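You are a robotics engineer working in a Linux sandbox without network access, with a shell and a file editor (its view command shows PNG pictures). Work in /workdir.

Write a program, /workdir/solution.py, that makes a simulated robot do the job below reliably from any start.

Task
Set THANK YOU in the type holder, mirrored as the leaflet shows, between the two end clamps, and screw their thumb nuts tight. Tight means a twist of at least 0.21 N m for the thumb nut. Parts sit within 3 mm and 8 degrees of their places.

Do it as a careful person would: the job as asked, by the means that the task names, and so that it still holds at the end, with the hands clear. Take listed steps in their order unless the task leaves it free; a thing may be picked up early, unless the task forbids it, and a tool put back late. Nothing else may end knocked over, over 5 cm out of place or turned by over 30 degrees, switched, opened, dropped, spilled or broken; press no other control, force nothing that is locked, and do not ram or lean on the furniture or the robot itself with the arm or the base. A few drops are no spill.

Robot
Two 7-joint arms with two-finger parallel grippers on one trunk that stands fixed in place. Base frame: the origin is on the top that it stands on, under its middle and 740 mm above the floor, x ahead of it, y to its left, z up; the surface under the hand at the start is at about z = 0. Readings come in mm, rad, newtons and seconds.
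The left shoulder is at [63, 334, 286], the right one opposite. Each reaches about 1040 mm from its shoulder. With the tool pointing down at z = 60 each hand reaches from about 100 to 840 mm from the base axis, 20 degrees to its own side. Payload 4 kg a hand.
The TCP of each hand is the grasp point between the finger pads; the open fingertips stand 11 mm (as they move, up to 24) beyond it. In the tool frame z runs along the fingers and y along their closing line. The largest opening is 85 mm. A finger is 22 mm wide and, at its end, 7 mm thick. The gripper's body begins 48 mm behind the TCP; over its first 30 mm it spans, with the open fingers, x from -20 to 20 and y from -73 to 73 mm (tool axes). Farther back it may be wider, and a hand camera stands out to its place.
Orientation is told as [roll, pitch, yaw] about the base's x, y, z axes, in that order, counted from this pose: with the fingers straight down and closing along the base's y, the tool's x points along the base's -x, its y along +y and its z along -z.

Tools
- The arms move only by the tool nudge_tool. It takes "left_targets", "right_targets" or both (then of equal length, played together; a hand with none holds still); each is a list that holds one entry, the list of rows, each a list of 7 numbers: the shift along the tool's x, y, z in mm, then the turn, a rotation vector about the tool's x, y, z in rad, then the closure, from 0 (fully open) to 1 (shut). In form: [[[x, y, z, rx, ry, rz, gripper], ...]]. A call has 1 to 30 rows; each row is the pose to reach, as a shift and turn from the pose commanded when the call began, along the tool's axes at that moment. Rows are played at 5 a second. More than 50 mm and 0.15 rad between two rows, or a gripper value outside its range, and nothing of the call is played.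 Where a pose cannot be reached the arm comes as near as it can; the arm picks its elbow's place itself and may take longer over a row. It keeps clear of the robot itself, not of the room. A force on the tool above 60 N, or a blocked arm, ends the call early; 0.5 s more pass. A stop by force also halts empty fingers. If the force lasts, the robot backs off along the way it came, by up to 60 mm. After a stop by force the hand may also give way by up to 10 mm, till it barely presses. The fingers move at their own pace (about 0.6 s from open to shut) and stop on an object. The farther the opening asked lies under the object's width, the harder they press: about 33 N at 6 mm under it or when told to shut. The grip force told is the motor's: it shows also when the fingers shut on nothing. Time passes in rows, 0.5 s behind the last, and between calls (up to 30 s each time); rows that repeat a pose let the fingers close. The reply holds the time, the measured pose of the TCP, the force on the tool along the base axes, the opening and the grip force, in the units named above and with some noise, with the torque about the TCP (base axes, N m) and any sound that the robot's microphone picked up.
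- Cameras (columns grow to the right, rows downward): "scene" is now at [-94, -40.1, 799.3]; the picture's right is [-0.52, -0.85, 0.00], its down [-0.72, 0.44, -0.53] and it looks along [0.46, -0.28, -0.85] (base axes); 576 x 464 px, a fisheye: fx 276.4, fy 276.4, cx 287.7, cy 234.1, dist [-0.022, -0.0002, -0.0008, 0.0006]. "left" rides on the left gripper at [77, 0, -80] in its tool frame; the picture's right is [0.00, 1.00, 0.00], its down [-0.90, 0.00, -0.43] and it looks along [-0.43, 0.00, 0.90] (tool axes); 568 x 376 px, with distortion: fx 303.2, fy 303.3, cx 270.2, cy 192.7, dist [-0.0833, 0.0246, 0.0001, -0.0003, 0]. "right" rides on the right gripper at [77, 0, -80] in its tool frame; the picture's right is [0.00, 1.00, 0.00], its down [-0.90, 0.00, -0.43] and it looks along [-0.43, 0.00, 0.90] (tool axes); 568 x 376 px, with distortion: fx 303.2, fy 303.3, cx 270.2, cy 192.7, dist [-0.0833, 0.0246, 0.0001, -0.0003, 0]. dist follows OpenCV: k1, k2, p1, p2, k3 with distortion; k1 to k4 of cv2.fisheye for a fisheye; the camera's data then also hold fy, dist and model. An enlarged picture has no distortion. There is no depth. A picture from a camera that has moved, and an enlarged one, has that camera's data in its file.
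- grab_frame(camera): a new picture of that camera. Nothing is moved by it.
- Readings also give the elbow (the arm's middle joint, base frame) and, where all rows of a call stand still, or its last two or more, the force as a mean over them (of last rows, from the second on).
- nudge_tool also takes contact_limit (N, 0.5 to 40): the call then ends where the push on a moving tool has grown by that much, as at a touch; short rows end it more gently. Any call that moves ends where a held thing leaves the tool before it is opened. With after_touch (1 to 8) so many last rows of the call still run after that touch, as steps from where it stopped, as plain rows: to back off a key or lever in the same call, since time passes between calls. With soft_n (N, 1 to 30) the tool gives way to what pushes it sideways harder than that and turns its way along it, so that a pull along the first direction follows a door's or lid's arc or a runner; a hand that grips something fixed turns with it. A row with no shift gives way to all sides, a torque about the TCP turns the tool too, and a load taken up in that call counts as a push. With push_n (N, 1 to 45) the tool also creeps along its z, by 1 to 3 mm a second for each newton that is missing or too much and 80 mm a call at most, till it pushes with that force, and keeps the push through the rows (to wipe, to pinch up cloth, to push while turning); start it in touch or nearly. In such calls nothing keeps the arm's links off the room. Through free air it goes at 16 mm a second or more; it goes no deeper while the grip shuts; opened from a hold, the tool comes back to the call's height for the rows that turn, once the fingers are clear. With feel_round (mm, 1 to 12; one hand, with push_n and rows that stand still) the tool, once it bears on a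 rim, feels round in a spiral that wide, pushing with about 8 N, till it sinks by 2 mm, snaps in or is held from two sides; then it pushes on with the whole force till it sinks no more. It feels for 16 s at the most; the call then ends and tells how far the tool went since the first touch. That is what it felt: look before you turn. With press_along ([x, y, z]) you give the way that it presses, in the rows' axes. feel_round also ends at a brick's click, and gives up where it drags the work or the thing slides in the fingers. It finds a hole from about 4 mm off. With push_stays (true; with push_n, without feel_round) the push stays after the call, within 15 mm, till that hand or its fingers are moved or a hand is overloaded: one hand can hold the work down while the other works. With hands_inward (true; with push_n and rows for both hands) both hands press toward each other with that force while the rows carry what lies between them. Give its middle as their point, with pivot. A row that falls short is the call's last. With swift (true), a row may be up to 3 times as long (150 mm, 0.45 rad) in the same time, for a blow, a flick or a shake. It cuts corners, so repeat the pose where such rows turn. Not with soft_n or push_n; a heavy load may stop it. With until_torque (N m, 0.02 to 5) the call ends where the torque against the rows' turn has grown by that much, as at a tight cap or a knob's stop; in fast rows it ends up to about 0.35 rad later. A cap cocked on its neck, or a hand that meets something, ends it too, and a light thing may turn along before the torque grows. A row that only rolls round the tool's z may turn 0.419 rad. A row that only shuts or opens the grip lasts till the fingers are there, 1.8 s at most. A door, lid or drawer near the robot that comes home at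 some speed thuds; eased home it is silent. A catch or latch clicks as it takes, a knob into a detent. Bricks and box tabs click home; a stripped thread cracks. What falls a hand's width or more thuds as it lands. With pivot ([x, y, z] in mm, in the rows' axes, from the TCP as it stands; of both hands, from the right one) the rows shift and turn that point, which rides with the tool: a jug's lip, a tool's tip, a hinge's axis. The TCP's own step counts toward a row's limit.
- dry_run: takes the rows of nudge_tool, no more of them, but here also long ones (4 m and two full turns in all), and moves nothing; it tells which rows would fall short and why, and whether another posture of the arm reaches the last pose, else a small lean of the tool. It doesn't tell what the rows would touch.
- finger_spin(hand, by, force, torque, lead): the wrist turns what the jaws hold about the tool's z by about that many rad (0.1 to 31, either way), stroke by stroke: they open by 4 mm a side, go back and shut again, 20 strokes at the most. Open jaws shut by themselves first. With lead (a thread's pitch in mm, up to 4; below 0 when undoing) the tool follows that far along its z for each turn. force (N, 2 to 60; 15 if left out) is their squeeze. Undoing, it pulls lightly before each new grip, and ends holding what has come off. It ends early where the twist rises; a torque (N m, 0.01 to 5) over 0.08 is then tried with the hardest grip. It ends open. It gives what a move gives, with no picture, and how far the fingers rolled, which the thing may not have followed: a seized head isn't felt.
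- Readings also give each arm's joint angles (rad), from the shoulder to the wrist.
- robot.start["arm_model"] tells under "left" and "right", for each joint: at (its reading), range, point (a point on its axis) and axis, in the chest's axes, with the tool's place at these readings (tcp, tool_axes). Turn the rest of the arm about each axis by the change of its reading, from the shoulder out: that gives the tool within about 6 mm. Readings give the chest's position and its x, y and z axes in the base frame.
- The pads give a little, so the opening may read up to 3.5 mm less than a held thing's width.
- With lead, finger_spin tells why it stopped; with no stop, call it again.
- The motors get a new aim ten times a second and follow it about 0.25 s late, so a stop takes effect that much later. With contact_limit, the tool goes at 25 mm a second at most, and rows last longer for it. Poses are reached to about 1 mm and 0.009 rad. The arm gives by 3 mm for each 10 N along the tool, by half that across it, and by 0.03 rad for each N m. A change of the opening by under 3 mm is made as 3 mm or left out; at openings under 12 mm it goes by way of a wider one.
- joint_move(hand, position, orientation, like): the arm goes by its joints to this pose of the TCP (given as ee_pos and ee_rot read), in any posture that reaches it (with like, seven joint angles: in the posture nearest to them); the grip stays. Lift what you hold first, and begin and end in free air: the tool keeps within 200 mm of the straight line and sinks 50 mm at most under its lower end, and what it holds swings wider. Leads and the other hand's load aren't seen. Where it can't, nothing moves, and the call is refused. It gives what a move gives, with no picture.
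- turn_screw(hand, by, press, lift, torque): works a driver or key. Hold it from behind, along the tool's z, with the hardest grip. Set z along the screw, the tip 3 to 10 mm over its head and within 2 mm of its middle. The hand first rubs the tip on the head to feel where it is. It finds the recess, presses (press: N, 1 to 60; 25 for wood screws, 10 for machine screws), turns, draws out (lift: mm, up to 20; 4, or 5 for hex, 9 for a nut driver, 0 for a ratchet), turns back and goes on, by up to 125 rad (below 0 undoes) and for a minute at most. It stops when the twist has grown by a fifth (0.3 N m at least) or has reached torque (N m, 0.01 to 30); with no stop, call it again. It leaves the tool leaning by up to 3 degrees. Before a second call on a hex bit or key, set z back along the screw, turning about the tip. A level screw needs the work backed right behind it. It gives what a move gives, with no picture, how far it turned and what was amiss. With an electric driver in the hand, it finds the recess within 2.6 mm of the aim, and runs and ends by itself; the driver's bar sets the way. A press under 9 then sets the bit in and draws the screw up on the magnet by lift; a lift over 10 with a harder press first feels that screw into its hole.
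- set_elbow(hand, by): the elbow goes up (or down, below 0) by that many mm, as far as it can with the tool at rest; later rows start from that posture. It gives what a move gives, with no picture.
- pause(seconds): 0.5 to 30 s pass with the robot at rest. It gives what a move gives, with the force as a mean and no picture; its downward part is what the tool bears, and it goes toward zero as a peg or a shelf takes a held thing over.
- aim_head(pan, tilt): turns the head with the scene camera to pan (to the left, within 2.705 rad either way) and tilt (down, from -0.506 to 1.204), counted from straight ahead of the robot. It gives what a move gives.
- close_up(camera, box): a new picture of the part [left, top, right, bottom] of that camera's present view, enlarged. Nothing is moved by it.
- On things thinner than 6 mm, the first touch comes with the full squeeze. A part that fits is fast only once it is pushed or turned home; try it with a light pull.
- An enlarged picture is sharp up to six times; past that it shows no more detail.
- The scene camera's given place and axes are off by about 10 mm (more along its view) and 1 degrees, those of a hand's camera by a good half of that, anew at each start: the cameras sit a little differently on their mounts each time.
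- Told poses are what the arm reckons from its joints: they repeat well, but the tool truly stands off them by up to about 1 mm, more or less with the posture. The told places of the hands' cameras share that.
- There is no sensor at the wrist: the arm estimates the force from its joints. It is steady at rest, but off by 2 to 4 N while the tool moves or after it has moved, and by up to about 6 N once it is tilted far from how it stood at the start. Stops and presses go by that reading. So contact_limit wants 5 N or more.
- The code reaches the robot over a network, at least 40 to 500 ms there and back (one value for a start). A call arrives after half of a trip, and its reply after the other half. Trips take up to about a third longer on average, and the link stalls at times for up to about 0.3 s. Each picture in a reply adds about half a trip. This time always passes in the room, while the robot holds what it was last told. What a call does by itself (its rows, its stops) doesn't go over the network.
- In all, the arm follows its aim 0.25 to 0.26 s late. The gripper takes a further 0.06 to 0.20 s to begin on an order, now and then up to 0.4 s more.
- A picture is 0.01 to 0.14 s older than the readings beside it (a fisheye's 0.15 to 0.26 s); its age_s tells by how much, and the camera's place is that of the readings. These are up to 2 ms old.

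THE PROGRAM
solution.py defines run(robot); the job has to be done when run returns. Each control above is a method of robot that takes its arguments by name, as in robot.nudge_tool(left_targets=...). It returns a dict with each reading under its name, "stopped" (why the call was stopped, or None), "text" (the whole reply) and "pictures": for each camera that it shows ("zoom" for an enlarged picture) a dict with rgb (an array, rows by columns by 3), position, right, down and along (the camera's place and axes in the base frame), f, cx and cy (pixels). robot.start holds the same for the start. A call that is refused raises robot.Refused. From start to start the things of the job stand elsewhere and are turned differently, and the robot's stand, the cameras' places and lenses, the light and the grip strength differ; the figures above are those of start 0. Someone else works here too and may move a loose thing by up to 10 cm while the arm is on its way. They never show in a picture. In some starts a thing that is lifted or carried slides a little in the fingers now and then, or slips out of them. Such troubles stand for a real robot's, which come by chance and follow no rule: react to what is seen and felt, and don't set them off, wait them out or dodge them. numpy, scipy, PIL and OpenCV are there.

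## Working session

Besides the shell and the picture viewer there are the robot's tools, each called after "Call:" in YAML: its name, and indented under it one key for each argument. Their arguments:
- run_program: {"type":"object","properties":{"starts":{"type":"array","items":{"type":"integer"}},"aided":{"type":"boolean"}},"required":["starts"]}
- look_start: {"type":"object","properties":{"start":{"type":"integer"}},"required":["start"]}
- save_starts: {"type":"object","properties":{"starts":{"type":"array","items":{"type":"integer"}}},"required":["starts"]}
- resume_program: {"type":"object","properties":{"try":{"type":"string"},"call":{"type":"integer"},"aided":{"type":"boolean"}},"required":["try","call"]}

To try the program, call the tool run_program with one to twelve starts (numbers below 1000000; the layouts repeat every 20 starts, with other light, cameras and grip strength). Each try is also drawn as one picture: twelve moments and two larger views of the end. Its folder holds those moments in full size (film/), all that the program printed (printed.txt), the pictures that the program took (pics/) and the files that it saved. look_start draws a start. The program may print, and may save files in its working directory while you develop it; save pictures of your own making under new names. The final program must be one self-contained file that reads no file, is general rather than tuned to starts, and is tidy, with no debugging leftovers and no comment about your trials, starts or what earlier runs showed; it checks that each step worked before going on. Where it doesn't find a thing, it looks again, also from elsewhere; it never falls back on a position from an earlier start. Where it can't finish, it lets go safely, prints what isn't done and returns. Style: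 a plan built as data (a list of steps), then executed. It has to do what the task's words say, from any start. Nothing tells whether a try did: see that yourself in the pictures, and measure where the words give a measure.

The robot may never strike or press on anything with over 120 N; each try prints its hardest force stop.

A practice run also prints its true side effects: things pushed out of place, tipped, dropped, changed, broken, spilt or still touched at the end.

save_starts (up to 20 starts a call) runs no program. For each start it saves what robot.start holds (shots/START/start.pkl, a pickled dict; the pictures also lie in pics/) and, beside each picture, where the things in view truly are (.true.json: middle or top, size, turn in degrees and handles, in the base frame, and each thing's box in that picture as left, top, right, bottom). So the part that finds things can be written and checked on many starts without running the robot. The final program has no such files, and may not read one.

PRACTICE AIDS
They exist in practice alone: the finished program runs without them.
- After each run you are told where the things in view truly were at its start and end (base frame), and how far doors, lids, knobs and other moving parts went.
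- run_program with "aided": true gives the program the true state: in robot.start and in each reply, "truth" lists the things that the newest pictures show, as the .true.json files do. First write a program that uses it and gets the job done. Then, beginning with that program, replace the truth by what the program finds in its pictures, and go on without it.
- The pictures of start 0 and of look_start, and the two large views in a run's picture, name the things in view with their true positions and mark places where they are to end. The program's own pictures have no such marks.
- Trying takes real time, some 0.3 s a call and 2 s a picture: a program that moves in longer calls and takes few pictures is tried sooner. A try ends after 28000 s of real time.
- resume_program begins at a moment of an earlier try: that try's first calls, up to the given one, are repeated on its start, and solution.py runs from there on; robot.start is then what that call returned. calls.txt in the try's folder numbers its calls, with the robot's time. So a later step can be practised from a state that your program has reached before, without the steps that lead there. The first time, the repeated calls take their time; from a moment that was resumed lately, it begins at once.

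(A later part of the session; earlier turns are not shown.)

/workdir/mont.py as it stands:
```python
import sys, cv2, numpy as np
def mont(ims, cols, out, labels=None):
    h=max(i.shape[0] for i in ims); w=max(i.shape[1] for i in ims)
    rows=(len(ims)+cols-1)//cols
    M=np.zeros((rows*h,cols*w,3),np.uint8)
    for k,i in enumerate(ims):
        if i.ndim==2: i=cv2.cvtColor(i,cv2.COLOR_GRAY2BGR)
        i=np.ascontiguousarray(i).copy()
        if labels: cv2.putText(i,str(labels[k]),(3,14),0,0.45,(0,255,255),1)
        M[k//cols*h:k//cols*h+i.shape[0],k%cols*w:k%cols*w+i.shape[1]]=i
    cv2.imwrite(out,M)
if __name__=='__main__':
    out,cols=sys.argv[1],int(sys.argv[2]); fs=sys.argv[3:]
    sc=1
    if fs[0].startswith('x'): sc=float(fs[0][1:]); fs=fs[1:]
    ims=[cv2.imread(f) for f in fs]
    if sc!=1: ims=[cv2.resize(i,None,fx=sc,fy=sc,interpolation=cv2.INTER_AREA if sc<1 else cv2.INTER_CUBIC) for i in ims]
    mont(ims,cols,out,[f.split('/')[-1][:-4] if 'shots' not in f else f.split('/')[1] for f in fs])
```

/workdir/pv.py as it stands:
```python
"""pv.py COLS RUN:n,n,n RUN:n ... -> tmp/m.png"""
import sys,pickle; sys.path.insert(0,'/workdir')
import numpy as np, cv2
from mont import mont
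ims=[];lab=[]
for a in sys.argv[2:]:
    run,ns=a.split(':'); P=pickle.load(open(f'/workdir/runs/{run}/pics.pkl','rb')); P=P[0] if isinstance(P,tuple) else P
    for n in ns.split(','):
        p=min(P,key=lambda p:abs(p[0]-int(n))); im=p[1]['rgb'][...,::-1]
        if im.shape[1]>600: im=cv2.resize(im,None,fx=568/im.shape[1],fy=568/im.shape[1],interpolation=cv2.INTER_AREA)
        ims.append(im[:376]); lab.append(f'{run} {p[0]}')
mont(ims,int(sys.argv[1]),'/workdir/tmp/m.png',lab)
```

Call:
run_program:
  starts: [20,21,22,23,24,25,26,27,28,29,30,31]
  aided: true

```text
start 20: the program ran to its end; ended at 535 s after 283 calls; force stops 0; side effects: none; picture: runs/019_start20/film.png
truly, at the start (base frame, mm): letter t block middle [427.0, -95.0, 14.0], turned -58.0 degrees; letter h block middle [298.0, -328.0, 14.0], turned -151.0 degrees; letter a block middle [525.0, -255.0, 14.0], turned -43.0 degrees; letter n block middle [388.0, -63.0, 14.0], turned -153.0 degrees; letter k block middle [476.0, -165.0, 14.0], turned 167.0 degrees; heart block middle [133.0, -184.0, 14.0], turned -84.0 degrees; letter y block middle [378.0, -347.0, 14.0], turned 139.0 degrees; letter o block middle [253.0, 26.0, 14.0], turned 22.0 degrees; letter u block middle [634.0, -362.0, 14.0], turned 137.0 degrees; heart block middle [92.0, -43.0, 14.0], turned -113.0 degrees; end clamp middle [59.0, 102.0, 5.0], turned 118.0 degrees; end clamp middle [582.0, -515.0, 5.0], turned 55.0 degrees; thumb nut middle [164.0, 72.0, 7.0], turned 103.0 degrees; thumb nut middle [774.0, -341.0, 7.0], turned 119.0 degrees; leaflet middle [496.0, 35.0, 133.0], turned -45.0 degrees
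truly, at the end (base frame, mm): letter t block middle [427.0, -95.0, 14.0], turned -58.0 degrees; letter h block middle [298.0, -328.0, 14.0], turned -151.0 degrees; letter a block middle [593.0, -258.0, 12.0], turned -23.0 degrees; letter n block middle [375.0, -159.0, 26.0], turned 136.0 degrees; letter k block middle [357.0, -142.0, 26.0], turned -44.0 degrees; heart block middle [133.0, -184.0, 14.0], turned -84.0 degrees; letter y block middle [378.0, -347.0, 14.0], turned 139.0 degrees; letter o block middle [253.0, 26.0, 14.0], turned 22.0 degrees; letter u block middle [634.0, -362.0, 14.0], turned 137.0 degrees; heart block middle [92.0, -43.0, 14.0], turned -113.0 degrees; end clamp middle [433.0, -258.0, 17.0], turned -45.0 degrees; end clamp middle [308.0, -132.0, 17.0], turned 134.0 degrees; thumb nut middle [164.0, 72.0, 7.0], turned 103.0 degrees; thumb nut middle [774.0, -341.0, 7.0], turned 119.0 degrees; leaflet middle [496.0, 35.0, 133.0], turned -45.0 degrees
70 TESTDROP clamp [-46.  26.  92.]
115 Setback: the fingers did not shut on the clamp.
175 TESTDROP A [34. 43. 92.]
200 Setback: the fingers did not shut on the A.
208 Setback: the fingers did not shut on the A.
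216 Setback: the fingers did not shut on the A.
224 Setback: the fingers did not shut on the A.
232 Setback: the fingers did not shut on the A.
240 Setback: the fingers did not shut on the A.
248 Setback: the fingers did not shut on the A.
256 Setback: the fingers did not shut on the A.
264 Setback: the fingers did not shut on the A.
272 Setback: the fingers did not shut on the A.
280 Setback: the fingers did not shut on the A.
280 Giving up: all attempts to set the A at x -0, y 28 have failed.
end 283 534.5

start 21: the program ran to its end; ended at 429 s after 248 calls; force stops 0; side effects: none; picture: runs/019_start21/film.png
truly, at the start (base frame, mm): letter t block middle [558.0, -511.0, 14.0], turned -43.0 degrees; letter h block middle [414.0, 126.0, 14.0], turned 176.0 degrees; letter a block middle [231.0, -298.0, 14.0], turned 164.0 degrees; letter n block middle [403.0, 22.0, 14.0], turned 49.0 degrees; letter k block middle [170.0, -256.0, 14.0], turned 129.0 degrees; heart block middle [511.0, 297.0, 14.0], turned 58.0 degrees; letter y block middle [371.0, -354.0, 14.0], turned 92.0 degrees; letter o block middle [146.0, -52.0, 14.0], turned -169.0 degrees; letter u block middle [222.0, -238.0, 14.0], turned 91.0 degrees; heart block middle [238.0, 42.0, 14.0], turned 96.0 degrees; end clamp middle [296.0, 266.0, 5.0], turned 114.0 degrees; end clamp middle [286.0, -493.0, 5.0], turned -74.0 degrees; thumb nut middle [441.0, 216.0, 7.0], turned -88.0 degrees; thumb nut middle [400.0, -523.0, 7.0], turned -26.0 degrees; leaflet middle [560.0, -77.0, 133.0], turned -88.0 degrees
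truly, at the end (base frame, mm): letter t block middle [558.0, -511.0, 14.0], turned -43.0 degrees; letter h block middle [414.0, 126.0, 14.0], turned 176.0 degrees; letter a block middle [289.0, -239.0, 32.0], turned -159.0 degrees; letter n block middle [352.0, -126.0, 26.0], turned 91.0 degrees; letter k block middle [353.0, -102.0, 26.0], turned -89.0 degrees; heart block middle [511.0, 297.0, 14.0], turned 58.0 degrees; letter y block middle [371.0, -354.0, 14.0], turned 93.0 degrees; letter o block middle [146.0, -52.0, 14.0], turned -169.0 degrees; letter u block middle [222.0, -238.0, 14.0], turned 91.0 degrees; heart block middle [238.0, 42.0, 14.0], turned 96.0 degrees; end clamp middle [324.0, -60.0, 17.0], turned 90.0 degrees; end clamp middle [325.0, -240.0, 17.0], turned -90.0 degrees; thumb nut middle [441.0, 216.0, 7.0], turned -88.0 degrees; thumb nut middle [400.0, -523.0, 7.0], turned -26.0 degrees; leaflet middle [560.0, -77.0, 133.0], turned -88.0 degrees
71 TESTDROP clamp [-168.   11.   92.]
98 TESTDROP clamp [100.  -0.  92.]
137 Setback: the fingers did not shut on the K.
181 TESTDROP A [55. -7. 92.]
248 Setback: there is no way to take the A.
248 Setback: there is no way to take the A.
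248 Setback: there is no way to take the A.
248 Setback: there is no way to take the A.
248 Setback: there is no way to take the A.
248 Setback: there is no way to take the A.
248 Setback: there is no way to take the A.
248 Setback: there is no way to take the A.
end 248 428.6

start 22: the program ran to its end; ended at 1068 s after 585 calls; force stops 0; side effects: none; picture: runs/019_start22/film.png
truly, at the start (base frame, mm): letter t block middle [178.0, -289.0, 14.0], turned -98.0 degrees; letter h block middle [423.0, -158.0, 14.0], turned -21.0 degrees; letter a block middle [195.0, -233.0, 14.0], turned -44.0 degrees; letter n block middle [172.0, -52.0, 14.0], turned -134.0 degrees; letter k block middle [114.0, -251.0, 14.0], turned -172.0 degrees; heart block middle [87.0, -24.0, 14.0], turned -57.0 degrees; letter y block middle [417.0, -296.0, 14.0], turned 150.0 degrees; letter o block middle [497.0, 82.0, 14.0], turned -78.0 degrees; letter u block middle [330.0, -494.0, 14.0], turned 137.0 degrees; heart block middle [427.0, 108.0, 14.0], turned 33.0 degrees; end clamp middle [239.0, 266.0, 5.0], turned 54.0 degrees; end clamp middle [237.0, -493.0, 5.0], turned -53.0 degrees; thumb nut middle [363.0, 99.0, 7.0], turned 157.0 degrees; thumb nut middle [518.0, -484.0, 7.0], turned -109.0 degrees; leaflet middle [566.0, -181.0, 133.0], turned -90.0 degrees
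truly, at the end (base frame, mm): letter t block middle [178.0, -289.0, 14.0], turned -98.0 degrees; letter h block middle [423.0, -158.0, 14.0], turned -21.0 degrees; letter a block middle [352.0, -150.0, 26.0], turned -90.0 degrees; letter n block middle [352.0, -126.0, 26.0], turned -90.0 degrees; letter k block middle [352.0, -101.0, 26.0], turned -90.0 degrees; heart block middle [87.0, -24.0, 14.0], turned -57.0 degrees; letter y block middle [417.0, -296.0, 14.0], turned 150.0 degrees; letter o block middle [497.0, 82.0, 14.0], turned -78.0 degrees; letter u block middle [353.0, -521.0, 12.0], turned 47.0 degrees; heart block middle [427.0, 108.0, 14.0], turned 33.0 degrees; end clamp middle [324.0, -61.0, 17.0], turned 90.0 degrees; end clamp middle [323.0, -239.0, 17.0], turned -90.0 degrees; thumb nut middle [270.0, 116.0, 7.0], turned -23.0 degrees; thumb nut middle [324.0, -50.0, 36.0], turned 38.0 degrees
76 TESTDROP clamp [-169.    4.   92.]
117 TESTDROP clamp [248.  52.  92.]
190 TESTDROP A [ 31. -20.  92.]
238 Setback: the right arm cannot go the way that was planned.
273 SLIP right [363.1, 101.7, 92.6]
273 Setback: the right arm did not get through: stopped in row 2 (right hand): the held thing left the t
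308 TESTDROP nut [-100.    0.   92.]
338 Setback: the fingers did not shut on the nut.
381 SLIP right [232.0, 117.4, 92.5]
455 TESTDROP nut [123. -15.  92.]
466 Setback: there is no way to take the nut.
491 Setback: the fingers did not shut on the nut.
498 Setback: the fingers did not shut on the nut.
504 SLIP left [361.7, -248.7, 50.3]
505 Setback: the fingers did not shut on the nut.
554 Setback: the left arm cannot go the way that was planned.
583 Giving up: all attempts to screw the nut at x 100, y 0 have failed.
end 585 1067.8

start 23: the program ran to its end; ended at 672 s after 372 calls; force stops 0; side effects: none; picture: runs/019_start23/film.png
truly, at the start (base frame, mm): letter t block middle [347.0, -140.0, 14.0], turned 12.0 degrees; letter h block middle [272.0, 457.0, 14.0], turned -172.0 degrees; letter a block middle [236.0, -167.0, 14.0], turned -31.0 degrees; letter n block middle [169.0, 346.0, 14.0], turned -40.0 degrees; letter k block middle [216.0, 153.0, 14.0], turned -61.0 degrees; heart block middle [402.0, 698.0, 14.0], turned 5.0 degrees; letter y block middle [445.0, 267.0, 14.0], turned -23.0 degrees; letter u block middle [442.0, 6.0, 14.0], turned 130.0 degrees; heart block middle [337.0, 463.0, 14.0], turned 160.0 degrees; end clamp middle [218.0, 605.0, 5.0], turned 74.0 degrees; end clamp middle [301.0, -6.0, 5.0], turned -66.0 degrees; thumb nut middle [446.0, 540.0, 7.0], turned 73.0 degrees; thumb nut middle [423.0, -119.0, 7.0], turned 56.0 degrees; leaflet middle [592.0, 268.0, 133.0], turned -88.0 degrees
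truly, at the end (base frame, mm): letter t block middle [347.0, -140.0, 14.0], turned 12.0 degrees; letter h block middle [272.0, 457.0, 14.0], turned -172.0 degrees; letter a block middle [352.0, 247.0, 26.0], turned -90.0 degrees; letter n block middle [353.0, 273.0, 26.0], turned -89.0 degrees; letter k block middle [353.0, 299.0, 26.0], turned -90.0 degrees; heart block middle [402.0, 698.0, 14.0], turned 5.0 degrees; letter y block middle [445.0, 267.0, 14.0], turned -23.0 degrees; letter u block middle [442.0, 6.0, 14.0], turned 130.0 degrees; heart block middle [337.0, 463.0, 14.0], turned 160.0 degrees; end clamp middle [324.0, 339.0, 17.0], turned 90.0 degrees; end clamp middle [323.0, 160.0, 17.0], turned -90.0 degrees; thumb nut middle [457.0, 421.0, 7.0], turned 78.0 degrees; thumb nut middle [324.0, 350.0, 36.0], turned 90.0 degrees
103 Setback: the fingers did not shut on the K.
167 TESTDROP A [219.  36.  91.]
197 TESTDROP nut [21. 99. 92.]
222 TESTDROP nut [-80. 120.  92.]
240 Setback: there is no way to take the nut.
254 Setback: there is no way to take the nut.
266 Setback: there is no way to take the nut.
278 Setback: there is no way to take the nut.
290 Setback: there is no way to take the nut.
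302 Setback: there is no way to take the nut.
316 Setback: there is no way to take the nut.
330 Setback: there is no way to take the nut.
344 Setback: there is no way to take the nut.
356 Setback: there is no way to take the nut.
368 Setback: there is no way to take the nut.
368 Giving up: all attempts to screw the nut at x 100, y 0 have failed.
end 372 672.0

start 24: the program ran to its end; ended at 448 s after 239 calls; force stops 0; side effects: none; picture: runs/019_start24/film.png
truly, at the start (base frame, mm): letter t block middle [515.0, -546.0, 14.0], turned -102.0 degrees; letter h block middle [512.0, -189.0, 14.0], turned -141.0 degrees; letter a block middle [601.0, -404.0, 14.0], turned -20.0 degrees; letter n block middle [483.0, -396.0, 14.0], turned -82.0 degrees; letter k block middle [304.0, -385.0, 14.0], turned -59.0 degrees; heart block middle [224.0, -123.0, 14.0], turned 58.0 degrees; letter y block middle [402.0, -499.0, 14.0], turned -91.0 degrees; letter o block middle [345.0, -71.0, 14.0], turned -13.0 degrees; letter u block middle [569.0, -318.0, 14.0], turned 134.0 degrees; heart block middle [152.0, -139.0, 14.0], turned 171.0 degrees; end clamp middle [210.0, 7.0, 5.0], turned 132.0 degrees; end clamp middle [641.0, -526.0, 5.0], turned -35.0 degrees; thumb nut middle [271.0, 144.0, 7.0], turned -156.0 degrees; thumb nut middle [801.0, -410.0, 7.0], turned -23.0 degrees; leaflet middle [596.0, -40.0, 133.0], turned -45.0 degrees
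truly, at the end (base frame, mm): letter t block middle [515.0, -546.0, 14.0], turned -102.0 degrees; letter h block middle [512.0, -189.0, 14.0], turned -141.0 degrees; letter a block middle [601.0, -404.0, 14.0], turned -20.0 degrees; letter n block middle [483.0, -396.0, 14.0], turned -82.0 degrees; letter k block middle [452.0, -663.0, 12.0], turned 163.0 degrees; heart block middle [224.0, -123.0, 14.0], turned 58.0 degrees; letter y block middle [402.0, -499.0, 14.0], turned -91.0 degrees; letter o block middle [345.0, -71.0, 14.0], turned -13.0 degrees; letter u block middle [569.0, -318.0, 14.0], turned 134.0 degrees; heart block middle [152.0, -139.0, 14.0], turned 171.0 degrees; end clamp middle [343.0, -167.0, 17.0], turned 135.0 degrees; end clamp middle [470.0, -294.0, 17.0], turned -45.0 degrees; thumb nut middle [271.0, 144.0, 7.0], turned -156.0 degrees; thumb nut middle [801.0, -410.0, 7.0], turned -23.0 degrees
66 TESTDROP clamp [-101.    1.   92.]
108 TESTDROP K [ 279. -231.   92.]
end 239 447.4

start 25: the program ran to its end; ended at 597 s after 346 calls; force stops 0; side effects: none; picture: runs/019_start25/film.png
truly, at the start (base frame, mm): letter t block middle [308.0, -265.0, 14.0], turned -82.0 degrees; letter h block middle [703.0, 309.0, 14.0], turned 53.0 degrees; letter a block middle [289.0, -55.0, 14.0], turned -20.0 degrees; letter n block middle [540.0, 201.0, 14.0], turned 40.0 degrees; letter k block middle [170.0, 85.0, 14.0], turned 61.0 degrees; heart block middle [479.0, 145.0, 14.0], turned -74.0 degrees; letter y block middle [11.0, 171.0, 14.0], turned -144.0 degrees; letter o block middle [572.0, 248.0, 14.0], turned 54.0 degrees; letter u block middle [321.0, 1.0, 14.0], turned 28.0 degrees; heart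 block middle [393.0, 332.0, 14.0], turned -26.0 degrees; end clamp middle [502.0, 438.0, 5.0], turned 127.0 degrees; end clamp middle [92.0, -95.0, 5.0], turned -108.0 degrees; thumb nut middle [688.0, 398.0, 7.0], turned 155.0 degrees; thumb nut middle [184.0, -40.0, 7.0], turned 169.0 degrees; leaflet middle [525.0, -30.0, 133.0], turned -135.0 degrees
truly, at the end (base frame, mm): letter t block middle [308.0, -265.0, 14.0], turned -82.0 degrees; letter a block middle [399.0, 49.0, 14.0], turned -123.0 degrees; letter n block middle [371.0, 156.0, 26.0], turned -135.0 degrees; letter k block middle [390.0, 175.0, 26.0], turned -135.0 degrees; heart block middle [479.0, 138.0, 14.0], turned -85.0 degrees; letter y block middle [11.0, 171.0, 14.0], turned -144.0 degrees; letter o block middle [572.0, 248.0, 14.0], turned 54.0 degrees; letter u block middle [321.0, 1.0, 14.0], turned 28.0 degrees; heart block middle [393.0, 332.0, 14.0], turned -26.0 degrees; end clamp middle [399.0, 224.0, 17.0], turned 45.0 degrees; end clamp middle [272.0, 96.0, 17.0], turned -135.0 degrees; thumb nut middle [688.0, 398.0, 7.0], turned 155.0 degrees; thumb nut middle [184.0, -40.0, 7.0], turned 169.0 degrees; leaflet middle [525.0, -30.0, 133.0], turned -135.0 degrees
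62 TESTDROP clamp [-159.  -10.   92.]
72 Setback: the fingers did not shut on the clamp.
99 TESTDROP clamp [100.  -0.  92.]
126 TESTDROP K [ 2. 25. 92.]
193 TESTDROP N [-51.  49.  92.]
256 TESTDROP A [23. 45. 91.]
end 346 597.1

start 26: the program ran to its end; ended at 807 s after 486 calls; force stops 0; side effects: none; picture: runs/019_start26/film.png
truly, at the start (base frame, mm): letter t block middle [394.0, -374.0, 14.0], turned 144.0 degrees; letter h block middle [25.0, -254.0, 14.0], turned -155.0 degrees; letter a block middle [387.0, -59.0, 14.0], turned 1.0 degrees; letter n block middle [485.0, -139.0, 14.0], turned 66.0 degrees; letter k block middle [245.0, -325.0, 14.0], turned -121.0 degrees; heart block middle [105.0, 151.0, 14.0], turned 161.0 degrees; letter y block middle [471.0, -345.0, 14.0], turned -24.0 degrees; letter o block middle [127.0, -100.0, 14.0], turned -144.0 degrees; letter u block middle [681.0, -344.0, 14.0], turned -133.0 degrees; heart block middle [253.0, 84.0, 14.0], turned 157.0 degrees; end clamp middle [144.0, 33.0, 5.0], turned 124.0 degrees; end clamp middle [558.0, -514.0, 5.0], turned -74.0 degrees; thumb nut middle [145.0, 241.0, 7.0], turned 153.0 degrees; thumb nut middle [559.0, -360.0, 7.0], turned 176.0 degrees; leaflet middle [543.0, 16.0, 133.0], turned -47.0 degrees
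truly, at the end (base frame, mm): letter t block middle [394.0, -374.0, 14.0], turned 144.0 degrees; letter h block middle [25.0, -254.0, 14.0], turned -155.0 degrees; letter a block middle [355.0, -140.0, 26.0], turned -45.0 degrees; letter n block middle [339.0, -123.0, 26.0], turned 135.0 degrees; letter k block middle [322.0, -106.0, 26.0], turned -45.0 degrees; heart block middle [105.0, 151.0, 14.0], turned 161.0 degrees; letter y block middle [471.0, -345.0, 14.0], turned -24.0 degrees; letter o block middle [110.0, -141.0, 14.0], turned -133.0 degrees; letter u block middle [681.0, -344.0, 14.0], turned -133.0 degrees; heart block middle [253.0, 84.0, 14.0], turned 157.0 degrees; end clamp middle [399.0, -224.0, 17.0], turned -45.0 degrees; end clamp middle [272.0, -97.0, 17.0], turned 135.0 degrees; thumb nut middle [264.0, -89.0, 36.0], turned -118.0 degrees; thumb nut middle [406.0, -230.0, 36.0], turned 114.0 degrees; leaflet middle [543.0, 16.0, 133.0], turned -47.0 degrees
75 TESTDROP clamp [-101.   -0.   92.]
130 TESTDROP clamp [-204. -129.  109.]
140 Setback: the fingers did not shut on the clamp.
198 TESTDROP N [15. 54. 92.]
240 TESTDROP A [-1. 28. 92.]
306 TESTDROP nut [23. 55. 92.]
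359 Setback: the fingers did not shut on the nut.
391 SLIP right [508.8, -231.9, 92.2]
391 Setback: the right arm was stopped on its way: stopped in row 1 (right hand): the held thing left th
end 486 807.0

start 27: the program ran to its end; ended at 1180 s after 573 calls; force stops 0; side effects: none; picture: runs/019_start27/film.png
truly, at the start (base frame, mm): letter t block middle [299.0, 378.0, 14.0], turned 25.0 degrees; letter h block middle [366.0, 353.0, 14.0], turned -88.0 degrees; letter a block middle [236.0, 62.0, 14.0], turned 113.0 degrees; letter n block middle [374.0, 505.0, 14.0], turned -43.0 degrees; letter k block middle [499.0, 191.0, 14.0], turned -154.0 degrees; heart block middle [610.0, 423.0, 14.0], turned 124.0 degrees; letter y block middle [109.0, -102.0, 14.0], turned 18.0 degrees; letter o block middle [542.0, 367.0, 14.0], turned 29.0 degrees; letter u block middle [97.0, 194.0, 14.0], turned 124.0 degrees; heart block middle [801.0, 275.0, 14.0], turned 85.0 degrees; end clamp middle [581.0, 620.0, 5.0], turned 49.0 degrees; end clamp middle [164.0, 10.0, 5.0], turned 57.0 degrees; thumb nut middle [663.0, 376.0, 7.0], turned 3.0 degrees; thumb nut middle [311.0, -111.0, 7.0], turned -159.0 degrees; leaflet middle [556.0, 27.0, 133.0], turned -140.0 degrees
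truly, at the end (base frame, mm): letter t block middle [299.0, 378.0, 14.0], turned 25.0 degrees; letter h block middle [366.0, 353.0, 14.0], turned -88.0 degrees; letter a block middle [426.0, 211.0, 26.0], turned -135.0 degrees; letter n block middle [443.0, 228.0, 26.0], turned -134.0 degrees; letter k block middle [460.0, 245.0, 26.0], turned -134.0 degrees; heart block middle [610.0, 423.0, 14.0], turned 124.0 degrees; letter y block middle [109.0, -102.0, 14.0], turned 18.0 degrees; letter o block middle [542.0, 367.0, 14.0], turned 29.0 degrees; letter u block middle [97.0, 194.0, 14.0], turned 124.0 degrees; heart block middle [801.0, 275.0, 14.0], turned 85.0 degrees; end clamp middle [343.0, 167.0, 17.0], turned -135.0 degrees; end clamp middle [470.0, 294.0, 17.0], turned 45.0 degrees; thumb nut middle [477.0, 301.0, 36.0], turned 4.0 degrees; thumb nut middle [229.0, 237.0, 7.0], turned 8.0 degrees; leaflet middle [556.0, 27.0, 133.0], turned -140.0 degrees
63 TESTDROP clamp [21. 48. 92.]
76 Setback: the clamp does not sit in the fingers as it should.
121 TESTDROP K [-46.  50.  92.]
225 TESTDROP N [-97. -42.  92.]
304 TESTDROP A [81. 10. 93.]
378 TESTDROP nut [225. 111. 130.]
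444 Setback: the right arm cannot go the way that was planned.
461 Setback: the right arm cannot go the way that was planned.
478 Setback: the right arm cannot go the way that was planned.
495 Setback: the right arm cannot go the way that was planned.
512 Setback: the right arm cannot go the way that was planned.
529 Setback: the right arm cannot go the way that was planned.
546 Setback: the right arm cannot go the way that was planned.
563 Setback: the right arm cannot go the way that was planned.
563 Giving up: all attempts to screw the nut at x 100, y 0 have failed.
end 573 1180.1

start 28: the program ran to its end; ended at 550 s after 292 calls; force stops 0; side effects: none; picture: runs/019_start28/film.png
truly, at the start (base frame, mm): letter t block middle [539.0, -185.0, 14.0], turned 21.0 degrees; letter h block middle [111.0, 25.0, 14.0], turned -154.0 degrees; letter a block middle [184.0, -216.0, 14.0], turned 74.0 degrees; letter n block middle [111.0, -67.0, 14.0], turned 133.0 degrees; letter k block middle [269.0, -383.0, 14.0], turned -23.0 degrees; heart block middle [216.0, 153.0, 14.0], turned 8.0 degrees; letter y block middle [624.0, -385.0, 14.0], turned 123.0 degrees; letter o block middle [83.0, -156.0, 14.0], turned -11.0 degrees; letter u block middle [516.0, -240.0, 14.0], turned 15.0 degrees; heart block middle [271.0, 62.0, 14.0], turned 117.0 degrees; end clamp middle [-40.0, 102.0, 5.0], turned 120.0 degrees; end clamp middle [490.0, -364.0, 5.0], turned -9.0 degrees; thumb nut middle [-1.0, 249.0, 7.0], turned -99.0 degrees; thumb nut middle [450.0, -227.0, 7.0], turned 41.0 degrees; leaflet middle [454.0, 101.0, 133.0], turned -45.0 degrees
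truly, at the end (base frame, mm): letter t block middle [539.0, -185.0, 14.0], turned 21.0 degrees; letter h block middle [111.0, 25.0, 14.0], turned -154.0 degrees; letter a block middle [283.0, -68.0, 26.0], turned -45.0 degrees; letter n block middle [266.0, -51.0, 26.0], turned 135.0 degrees; letter k block middle [250.0, -34.0, 26.0], turned -45.0 degrees; heart block middle [216.0, 153.0, 14.0], turned 8.0 degrees; letter y block middle [624.0, -385.0, 14.0], turned 123.0 degrees; letter o block middle [83.0, -156.0, 14.0], turned -11.0 degrees; letter u block middle [516.0, -240.0, 14.0], turned 15.0 degrees; heart block middle [271.0, 62.0, 14.0], turned 117.0 degrees; end clamp middle [327.0, -152.0, 17.0], turned -45.0 degrees; end clamp middle [201.0, -26.0, 17.0], turned 135.0 degrees; thumb nut middle [335.0, -160.0, 36.0], turned -4.0 degrees; thumb nut middle [194.0, -18.0, 36.0], turned 61.0 degrees; leaflet middle [454.0, 101.0, 133.0], turned -45.0 degrees
149 Setback: the fingers did not shut on the A.
197 TESTDROP nut [-352.   -5.   92.]
end 292 549.9

start 29: the program ran to its end; ended at 764 s after 435 calls; force stops 0; side effects: none; picture: runs/019_start29/film.png
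truly, at the start (base frame, mm): letter t block middle [254.0, -360.0, 14.0], turned 171.0 degrees; letter h block middle [120.0, -92.0, 14.0], turned -13.0 degrees; letter a block middle [496.0, -322.0, 14.0], turned 96.0 degrees; letter n block middle [271.0, 222.0, 14.0], turned -119.0 degrees; letter k block middle [296.0, -405.0, 14.0], turned 126.0 degrees; heart block middle [163.0, -288.0, 14.0], turned -49.0 degrees; letter y block middle [412.0, -170.0, 14.0], turned -69.0 degrees; letter o block middle [209.0, -79.0, 14.0], turned -140.0 degrees; letter u block middle [473.0, -616.0, 14.0], turned -141.0 degrees; heart block middle [262.0, -59.0, 14.0], turned 69.0 degrees; end clamp middle [68.0, 86.0, 5.0], turned 22.0 degrees; end clamp middle [434.0, -492.0, 5.0], turned -24.0 degrees; thumb nut middle [281.0, 96.0, 7.0], turned 156.0 degrees; thumb nut middle [734.0, -337.0, 7.0], turned 74.0 degrees; leaflet middle [526.0, -84.0, 133.0], turned -47.0 degrees
truly, at the end (base frame, mm): letter t block middle [254.0, -360.0, 14.0], turned 171.0 degrees; letter h block middle [120.0, -92.0, 14.0], turned -13.0 degrees; letter a block middle [355.0, -209.0, 26.0], turned -45.0 degrees; letter n block middle [337.0, -193.0, 26.0], turned -45.0 degrees; letter k block middle [320.0, -176.0, 26.0], turned -45.0 degrees; heart block middle [163.0, -288.0, 14.0], turned -49.0 degrees; letter y block middle [412.0, -170.0, 14.0], turned -69.0 degrees; letter o block middle [204.0, -73.0, 14.0], turned -133.0 degrees; letter u block middle [473.0, -616.0, 14.0], turned -141.0 degrees; heart block middle [297.0, -76.0, 14.0], turned 142.0 degrees; end clamp middle [398.0, -294.0, 17.0], turned -45.0 degrees; end clamp middle [272.0, -167.0, 17.0], turned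 135.0 degrees; thumb nut middle [264.0, -160.0, 36.0], turned -53.0 degrees; thumb nut middle [406.0, -301.0, 36.0], turned -171.0 degrees; leaflet middle [526.0, -84.0, 133.0], turned -47.0 degrees
67 TESTDROP clamp [-68.  10.  92.]
131 TESTDROP K [ 169. -137.   91.]
165 TESTDROP N [-87.  71. 117.]
250 TESTDROP A [35. 40. 92.]
316 TESTDROP nut [-164.   36.  121.]
343 TESTDROP nut [247.  59. 184.]
408 Setback: the fingers did not shut on the nut.
end 435 764.2

start 30: the program ran to its end; ended at 702 s after 338 calls; force stops 0; side effects: none; picture: runs/019_start30/film.png
truly, at the start (base frame, mm): letter t block middle [463.0, -491.0, 14.0], turned -99.0 degrees; letter h block middle [246.0, 69.0, 14.0], turned 5.0 degrees; letter a block middle [424.0, -429.0, 14.0], turned 4.0 degrees; letter n block middle [218.0, -123.0, 14.0], turned -106.0 degrees; letter k block middle [508.0, -190.0, 14.0], turned 129.0 degrees; heart block middle [242.0, -34.0, 14.0], turned 59.0 degrees; letter y block middle [796.0, -335.0, 14.0], turned -64.0 degrees; letter o block middle [325.0, -315.0, 14.0], turned -24.0 degrees; letter u block middle [668.0, -424.0, 14.0], turned 136.0 degrees; heart block middle [437.0, -129.0, 14.0], turned 44.0 degrees; end clamp middle [93.0, -105.0, 5.0], turned 164.0 degrees; end clamp middle [721.0, -511.0, 5.0], turned -69.0 degrees; thumb nut middle [147.0, 118.0, 7.0], turned -35.0 degrees; thumb nut middle [594.0, -479.0, 7.0], turned 8.0 degrees; leaflet middle [581.0, -54.0, 133.0], turned -49.0 degrees
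truly, at the end (base frame, mm): letter t block middle [463.0, -491.0, 14.0], turned -99.0 degrees; letter h block middle [246.0, 69.0, 14.0], turned 5.0 degrees; letter a block middle [428.0, -400.0, 12.0], turned -57.0 degrees; letter n block middle [408.0, -193.0, 26.0], turned -45.0 degrees; letter k block middle [391.0, -176.0, 26.0], turned -45.0 degrees; heart block middle [242.0, -34.0, 14.0], turned 59.0 degrees; letter y block middle [796.0, -335.0, 14.0], turned -64.0 degrees; letter o block middle [325.0, -315.0, 14.0], turned -24.0 degrees; letter u block middle [668.0, -424.0, 14.0], turned 136.0 degrees; heart block middle [437.0, -129.0, 14.0], turned 44.0 degrees; end clamp middle [343.0, -167.0, 17.0], turned 135.0 degrees; end clamp middle [470.0, -293.0, 17.0], turned -45.0 degrees; thumb nut middle [147.0, 118.0, 7.0], turned -35.0 degrees; thumb nut middle [594.0, -479.0, 7.0], turned 8.0 degrees
68 TESTDROP clamp [-189.  -76.   92.]
98 TESTDROP clamp [167.  20.  91.]
166 TESTDROP A [52. -7. 91.]
end 338 701.1

start 31: the program ran to its end; ended at 486 s after 232 calls; force stops 0; side effects: none; picture: runs/019_start31/film.png
truly, at the start (base frame, mm): letter t block middle [167.0, -293.0, 14.0], turned -58.0 degrees; letter h block middle [381.0, -17.0, 14.0], turned 107.0 degrees; letter a block middle [306.0, -512.0, 14.0], turned 108.0 degrees; letter n block middle [247.0, -29.0, 14.0], turned -179.0 degrees; letter k block middle [160.0, -345.0, 14.0], turned -66.0 degrees; heart block middle [211.0, -137.0, 14.0], turned -157.0 degrees; letter y block middle [562.0, -479.0, 14.0], turned 58.0 degrees; letter o block middle [408.0, -96.0, 14.0], turned 54.0 degrees; letter u block middle [249.0, -539.0, 14.0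], turned -30.0 degrees; heart block middle [415.0, -236.0, 14.0], turned 99.0 degrees; end clamp middle [154.0, 59.0, 5.0], turned 94.0 degrees; end clamp middle [387.0, -593.0, 5.0], turned 80.0 degrees; thumb nut middle [487.0, 104.0, 7.0], turned -61.0 degrees; thumb nut middle [443.0, -679.0, 7.0], turned -112.0 degrees; leaflet middle [559.0, -227.0, 133.0], turned -94.0 degrees
truly, at the end (base frame, mm): letter t block middle [167.0, -293.0, 14.0], turned -58.0 degrees; letter h block middle [381.0, -17.0, 14.0], turned 107.0 degrees; letter a block middle [306.0, -512.0, 14.0], turned 108.0 degrees; letter n block middle [247.0, -29.0, 14.0], turned -179.0 degrees; letter k block middle [160.0, -345.0, 14.0], turned -66.0 degrees; heart block middle [211.0, -137.0, 14.0], turned -157.0 degrees; letter y block middle [562.0, -479.0, 14.0], turned 58.0 degrees; letter o block middle [408.0, -96.0, 14.0], turned 54.0 degrees; letter u block middle [249.0, -539.0, 14.0], turned -30.0 degrees; heart block middle [431.0, -213.0, 14.0], turned 93.0 degrees; end clamp middle [324.0, -339.0, 17.0], turned -90.0 degrees; end clamp middle [324.0, -161.0, 17.0], turned 90.0 degrees; thumb nut middle [487.0, 104.0, 7.0], turned -61.0 degrees; thumb nut middle [443.0, -679.0, 7.0], turned -112.0 degrees
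79 TESTDROP clamp [-68.  23. 103.]
92 Setback: the clamp does not sit in the fingers as it should.
135 TESTDROP clamp [47. 19. 91.]
172 Setback: the fingers met something on the way down to the K.
177 Setback: the fingers met something on the way down to the K.
182 Setback: the fingers met something on the way down to the K.
187 Setback: the fingers met something on the way down to the K.
192 Setback: the fingers met something on the way down to the K.
197 Setback: the fingers met something on the way down to the K.
202 Setback: the fingers met something on the way down to the K.
207 Setback: the fingers met something on the way down to the K.
212 Setback: the fingers met something on the way down to the K.
217 Setback: the fingers met something on the way down to the K.
222 Setback: the fingers met something on the way down to the K.
227 Setback: the fingers met something on the way down to the K.
227 Giving up: all attempts to set the K at x -49, y 28 have failed.
end 232 486.3
```

```bash
cd /workdir
c() { sed -E 's/ q \[[^]]*\]//' | cut -c1-${1:-200}; }; for x in "23 101 103" "28 147 149" "21 135 137" "20 113 115"; do set -- $x; echo "== $1"; awk -v a=$2 -v b=$3 '{n=substr($1,2)+0} /^\[/{if(n>=a&&n<=b)print}' runs/019_start$1/log.txt | grep -v notice | c; done; cat > lg.sh <<'EOF'
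#!/bin/sh
# lg.sh RUN FROM TO [WIDTH]
awk -v a=$2 -v b=$3 '/^\[/{n=substr($1,2)+0} {if(n>=a&&n<=b)print}' /workdir/runs/$1/log.txt | sed -E 's/ q \[[^]]*\]//; s/ cpu [0-9.]+//; s/ t[0-9]+ r[0-9]+\]/]/; s/ +/ /g' | cut -c1-${4:-170}
EOF
chmod +x lg.sh
```

```text
== 23
[101 t164 r398] nudge r 15 {'contact_limit': 14} [216.2, 152.8, 37.8] [0.0, -0.002, 2.073] F [-2.4, 0.9, -1.2] w 41.7 4.7 
[102 t166 r400] nudge r 1  [216.2, 152.8, 37.7] [0.0, -0.002, 2.073] F [-2.2, 0.9, -1.4] w 0.0 1.8 
[103 t167 r401] nudge r 1  [216.2, 152.8, 37.7] [0.0, -0.002, 2.073] F [-2.4, 1.0, -1.3] w 41.7 1.0 
== 28
[147 t254 r505] nudge l 15 {'contact_limit': 14} [184.2, -215.4, 36.1] [-0.002, 0.0, -1.85] F [0.0, 0.4, -1.2] w 42.0 4.5 
[148 t255 r507] nudge l 1  [184.2, -215.4, 36.3] [-0.002, 0.0, -1.85] F [0.1, 0.3, -1.3] w 0.0 2.0 
[149 t256 r508] nudge l 1  [184.2, -215.4, 36.2] [-0.002, 0.0, -1.85] F [0.0, 0.3, -1.2] w 42.7 1.1 
== 21
[135 t233 r487] nudge l 15 {'contact_limit': 14} [170.5, -257.4, 38.5] [0.002, 0.0, 2.25] F [0.7, 0.3, 0.9] w 41.7 5.1 
[136 t235 r488] nudge l 1  [170.6, -257.3, 38.3] [0.002, 0.0, 2.25] F [0.6, 0.3, 0.9] w 0.0 1.2 
[137 t236 r489] nudge l 1  [170.3, -257.3, 38.4] [0.002, 0.0, 2.25] F [0.7, 0.4, 0.8] w 42.3 1.0 
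== 20
[113 t220 r468] nudge r 18 {'contact_limit': 14} [54.0, 111.6, 26.1] [0.0, -0.005, -1.08] F [-0.4, -0.7, 0.5] w 36.1 5.4 
[114 t221 r470] nudge r 1  [54.0, 111.6, 26.3] [0.0, -0.005, -1.079] F [-0.3, -0.8, 0.5] w 0.0 2.6 
[115 t223 r472] nudge r 1  [54.0, 111.6, 26.3] [0.0, -0.005, -1.079] F [-0.3, -0.7, 0.4] w 36.1 1.7 
```

```bash
cd /workdir && for r in runs/019_start*; do grep -h "locate" $r/log.txt | sed -E "s/^\[([0-9]+) [^]]*\] locate/${r#runs/019_start}:\1/; s/ cpu.*//; s/ seed \[[^]]*\]//; s/ x-axis \[[^]]*\]//; s/ +/ /g; s/letter | block|thumb |end //g; s/\.0([],])/\1/g; s/'//g" | awk '!s[$5 $6 $7]++' | head -8; done | cut -c1-130
```

```text
20:92 clamp 3 views -> [ 420.38 -162.68 27.82] z-axis [-0. -0. 1.] filled 0.91 truth (clamp, [425, -172, 28], 104, 4)
20:193 A 4 views -> [ 592.34 -258.18 14.3 ] z-axis [ 0. -0. -1.] filled 0.90 truth (a, [591, -258, 12], -103, 90)
21:197 A 3 views -> [ 289.85 -239.43 32.93] z-axis [ 0.18 -0.52 0.83] filled 0.30 truth (a, [289, -239, 32], -159, 34)
21:248 A 4 views -> [ 516.5 -148.55 60.56] z-axis [-0.7 -0.72 -0. ] filled 0.62 truth (leaflet, [560, -77, 133], -88, 0)
22:208 A 4 views -> [ 300.54 -169.85 30.17] z-axis [ 0.53 0.01 -0.85] filled 0.81 truth (a, [301, -171, 31], -89, 147)
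22:298 nut 4 views -> [310.9 107.17 7. ] z-axis [ 0. -0. -1.] filled 0.77 truth (nut, [311, 108, 7], 24, 180)
22:330 nut 4 views -> [139.89 -89.53 7. ] z-axis [ 0. -0. -1.] filled 0.71 truth (nut, [140, -90, 7], -154, 180)
22:364 nut 3 views -> [129.16 -92.39 9.9 ] z-axis [-0.19 -0.09 -0.98] filled 0.77 truth None
22:444 nut 4 views -> [265.24 111.1 7. ] z-axis [ 0. -0. -1.] filled 0.73 truth (nut, [265, 110, 7], 28, 180)
22:485 nut 4 views -> [ 361.61 -248.04 20.76] z-axis [-0.34 0.74 -0.58] filled 0.45 truth (nut, [362, -248, 19], 26, 180)
22:542 nut 4 views -> [ 367.94 -245.61 21.73] z-axis [ 0.07 0.41 -0.91] filled 0.55 truth (nut, [368, -247, 19], 25, 180)
22:583 nut 4 views -> [269.66 117.17 7. ] z-axis [-0. -0. -1.] filled 0.72 truth (nut, [270, 116, 7], -23, 180)
23:240 nut 4 views -> [458.64 419.66 10.5 ] z-axis [-0.24 0.1 -0.97] filled 0.80 truth (nut, [457, 421, 7], 78, 0)
23:254 nut 4 views -> [457.8 420.52 10.71] z-axis [ 0.07 -0.29 -0.95] filled 0.78 truth (nut, [457, 421, 7], 78, 0)
23:266 nut 4 views -> [458.47 420.09 10.48] z-axis [-0.19 -0.17 -0.97] filled 0.79 truth (nut, [457, 421, 7], 78, 0)
23:278 nut 4 views -> [457.85 420.34 10.48] z-axis [ 0.17 -0.23 -0.96] filled 0.78 truth (nut, [457, 421, 7], 78, 0)
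23:290 nut 4 views -> [458.2 420.5 10.9] z-axis [-0.02 -0.31 -0.95] filled 0.76 truth (nut, [457, 421, 7], 78, 0)
23:302 nut 4 views -> [458.08 420.37 10.52] z-axis [ 0.05 -0.26 -0.96] filled 0.64 truth (nut, [457, 421, 7], 78, 0)
23:316 nut 4 views -> [457.91 419.51 10.76] z-axis [ 0.07 0.3 -0.95] filled 0.78 truth (nut, [457, 421, 7], 78, 0)
23:330 nut 4 views -> [458.25 420.48 10.12] z-axis [-0.11 -0.21 -0.97] filled 0.78 truth (nut, [457, 421, 7], 78, 0)
25:144 K 4 views -> [340.17 124.07 29.21] z-axis [ 0.77 -0.48 0.42] filled 0.76 truth (k, [342, 124, 29], 148, 62)
25:209 N 4 views -> [473.52 187.68 12. ] z-axis [0.98 0.2 0. ] filled 0.84 truth (n, [475, 188, 12], 16, 90)
26:97 clamp 4 views -> [303.81 -96.73 21.58] z-axis [-0.22 0.07 0.97] filled 0.92 truth (clamp, [314, -99, 24], 162, 14)
26:256 A 4 views -> [406.53 -31.5 16. ] z-axis [-1. -0.09 0. ] filled 0.88 truth (a, [406, -31, 16], 95, 90)
26:329 nut 4 views -> [ 517.53 -171.23 7. ] z-axis [-0. 0. -1.] filled 0.81 truth (nut, [517, -171, 7], 57, 180)
26:378 nut 4 views -> [ 521.69 -159.21 7. ] z-axis [-0. 0. -1.] filled 0.80 truth None
26:423 nut 4 views -> [ 509.53 -223.09 7. ] z-axis [-0. 0. -1.] filled 0.79 truth (nut, [508, -222, 7], -63, 180)
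27:140 K 4 views -> [437.7 135.47 14.3 ] z-axis [ 0. 0. -1.] filled 0.93 truth (k, [438, 136, 14], 22, 180)
27:241 N 4 views -> [438.44 341.74 24.28] z-axis [-0.2 -0.98 -0. ] filled 0.80 truth (n, [439, 340, 24], -30, 90)
27:259 N 4 views -> [439.07 341.54 24.58] z-axis [-0.21 -0.98 0. ] filled 0.86 truth (n, [439, 340, 24], -30, 90)
27:320 A 4 views -> [319.5 48.65 12. ] z-axis [-0.98 -0.21 0. ] filled 0.91 truth (a, [320, 49, 12], 6, 90)
27:397 nut 4 views -> [163.94 0.59 7. ] z-axis [-0. 0. -1.] filled 0.75 truth (nut, [164, 1, 7], -73, 180)
28:224 nut 3 views -> [-41.89 292.62 10.57] z-axis [-0.25 -0.1 -0.96] filled 0.73 truth (nut, [-41, 292, 7], 153, 180)
29:83 clamp 4 views -> [ 297.86 -170.51 27.16] z-axis [0. 0. 1.] filled 0.96 truth (clamp, [298, -181, 27], 90, 0)
29:187 N 4 views -> [288.47 34.78 12. ] z-axis [ 0.78 -0.63 0. ] filled 0.88 truth (n, [288, 35, 12], 135, 90)
29:279 A 4 views -> [ 406.68 -236.29 37.4 ] z-axis [ 0. -0. 1.] filled 0.48 truth (a, [405, -237, 36], 2, 0)
29:366 nut 4 views -> [ 577.29 -352.71 9.2 ] z-axis [ 0.05 -0.15 -0.99] filled 0.74 truth (nut, [577, -353, 7], 129, 180)
29:402 nut 4 views -> [ 491.29 -496.07 14. ] z-axis [-0.11 -0.99 0. ] filled 0.73 truth (nut, [491, -497, 14], -96, 90)
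31:151 clamp 4 views -> [ 331.03 -269.59 27.42] z-axis [-0. -0. 1.] filled 0.96 truth (clamp, [338, -263, 27], -132, 0)
```

```bash
cd /workdir && for x in "24 108 135" "25 256 275" "30 166 185"; do set -- $x; echo "== $1"; ./lg.sh 019_start$1 $2 $3 150 | grep -E "EXAM|blobs|SEARCH|Setback|dry|locate" | head -9; done; echo == 27; ./lg.sh 019_start27 425 445 230 | grep -E "plan|dry|Setb|set_e"; echo == 31;  ./lg.sh 019_start31 168 172 200 | grep -v notice; python3 pv.py 4 019_start20:182,186,189,193 019_start24:112 019_start25:260 019_start30:170 019_start31:170; python3 -c "
import cv2; m=cv2.imread('tmp/m.png'); cv2.imwrite('tmp/m.png',cv2.resize(m,None,fx=0.7,fy=0.7,interpolation=cv2.INTER_AREA))"
```

```text
== 24
Setback: test.
[109] SEARCH K 1
[112] blobs 0 []
[119] blobs 2 [[145.0, -496.0], [124.0, -501.0]]
[119] blobs 662 [[527.0, 47.0], [550.0, 19.0], [552.0, 17.0], [510.0, 64.0], [512.0, 62.0]]
[119] blobs 36 [[132.0, -509.0], [135.0, -511.0], [137.0, -513.0], [139.0, -515.0], [137.0, -509.0]]
[119] blobs 1996 [[773.0, -140.0], [805.0, -171.0], [803.0, -169.0], [800.0, -167.0], [798.0, -165.0]]
[119] blobs 0 []
[119] blobs 651 [[673.0, -95.0], [684.0, -110.0], [686.0, -112.0], [688.0, -114.0], [690.0, -116.0]]
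== 25
Setback: test.
[257] SEARCH A 1
[261] blobs 513 [[627.0, 39.0], [595.0, 7.0], [597.0, 9.0], [599.0, 11.0], [601.0, 13.0]]
[261] EXAMINE A [399.75 53.3 14.16]
[264] blobs 1546 [[656.0, 30.0], [574.0, -53.0], [576.0, -51.0], [578.0, -48.0], [580.0, -46.0]]
[264] EXAMINE A [-16.05 99.84 14.01]
[267] blobs 19 [[-179.0, -301.0], [-177.0, -303.0], [-164.0, -316.0], [-167.0, -314.0], [-169.0, -312.0]]
[274] blobs 6 [[906.0, 564.0], [872.0, 547.0], [870.0, 536.0], [846.0, 543.0], [918.0, 530.0]]
[274] blobs 1152 [[925.0, 536.0], [908.0, 519.0], [910.0, 521.0], [912.0, 523.0], [914.0, 525.0]]
== 30
Setback: test.
[167] SEARCH A 1
[170] blobs 24 [[404.0, 24.0], [406.0, 22.0], [402.0, 26.0], [406.0, 26.0], [414.0, 13.0]]
[177] blobs 0 []
[177] blobs 639 [[541.0, 82.0], [580.0, 39.0], [582.0, 37.0], [584.0, 35.0], [586.0, 33.0]]
[177] blobs 10 [[429.0, -407.0], [431.0, -409.0], [433.0, -411.0], [426.0, -400.0], [429.0, -402.0]]
[177] blobs 417 [[586.0, 54.0], [554.0, 90.0], [552.0, 92.0], [607.0, 33.0], [605.0, 35.0]]
[177] blobs 9 [[426.0, -405.0], [429.0, -407.0], [431.0, -409.0], [433.0, -411.0], [429.0, -402.0]]
[177] blobs 36 [[416.0, -394.0], [418.0, -396.0], [420.0, -398.0], [422.0, -400.0], [424.0, -402.0]]
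== 27
[425] set_e r 0 {'by': 300} [273.5, 262.9, 211.1] [0.002, 0.059, 2.602] F [1.6, 0.8, 0.8] w 38.1 0.8 ['right hand out of reach, approached as far as the arm can: row 1']
[428] set_e r 0 {'by': 300} [259.5, 258.5, 213.4] [-0.002, 0.045, 2.345] F [0.3, 1.2, 0.5] w 38.1 1.0 ['right hand out of reach, approached as far as the arm can: row 1']
[431] set_e r 0 {'by': 300} [236.8, 254.9, 217.6] [0.0, 0.018, 1.829] F [1.2, 0.2, 1.2] w 38.1 1.3 ['right hand out of reach, approached as far as the arm can: row 1']
[434] plan screw the nut at x 100, y 0: right final pick [219.46 309.36 27.49 3.14 -0. ] put [334.82 159.41 49.24 4.87 0. ]
[437] set_e r 0 {'by': 300} [219.2, 309.3, 91.9] [0.002, -0.004, -3.133] F [0.6, -0.2, -0.3] w 38.1 2.2 ['right hand out of reach, approached as far as the arm can: row 1']
[444] set_e r 0 {'by': 300} [321.1, 183.4, 92.0] [-0.002, 0.002, -1.681] F [0.7, -0.1, -0.7] w 28.6 2.1 ['right hand out of reach, approached as far as the arm can: row 1']
Setback: the right arm cannot go the way that was planned.
== 31
[168] nudge l 20 [299.6, -237.5, 143.3] [-0.005, -0.105, -2.979] F [0.3, 1.6, 0.4] w 33.6 5.5 
[170] nudge l 4 [170.3, -341.4, 90.5] [-0.004, -0.094, -2.672] F [0.5, 0.2, 1.2] w 33.6 1.7 
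[171] fit share 0.99 n 119 d [-0.26 -2.06 -0.01 0.02 0.01 -3.37] at [ 160.59 -345.51 -0.17 -1.16]
[172] nudge l 17 {'contact_limit': 14} [163.4, -343.8, 38.4] [-0.005, -0.103, -2.728] F [-0.6, 0.4, 0.9] w 33.6 6.1 ["left hand out of reach, approached as far as the arm can: row 16 (row 16: the arm 
Setback: the fingers met something on the way down to the K.
```

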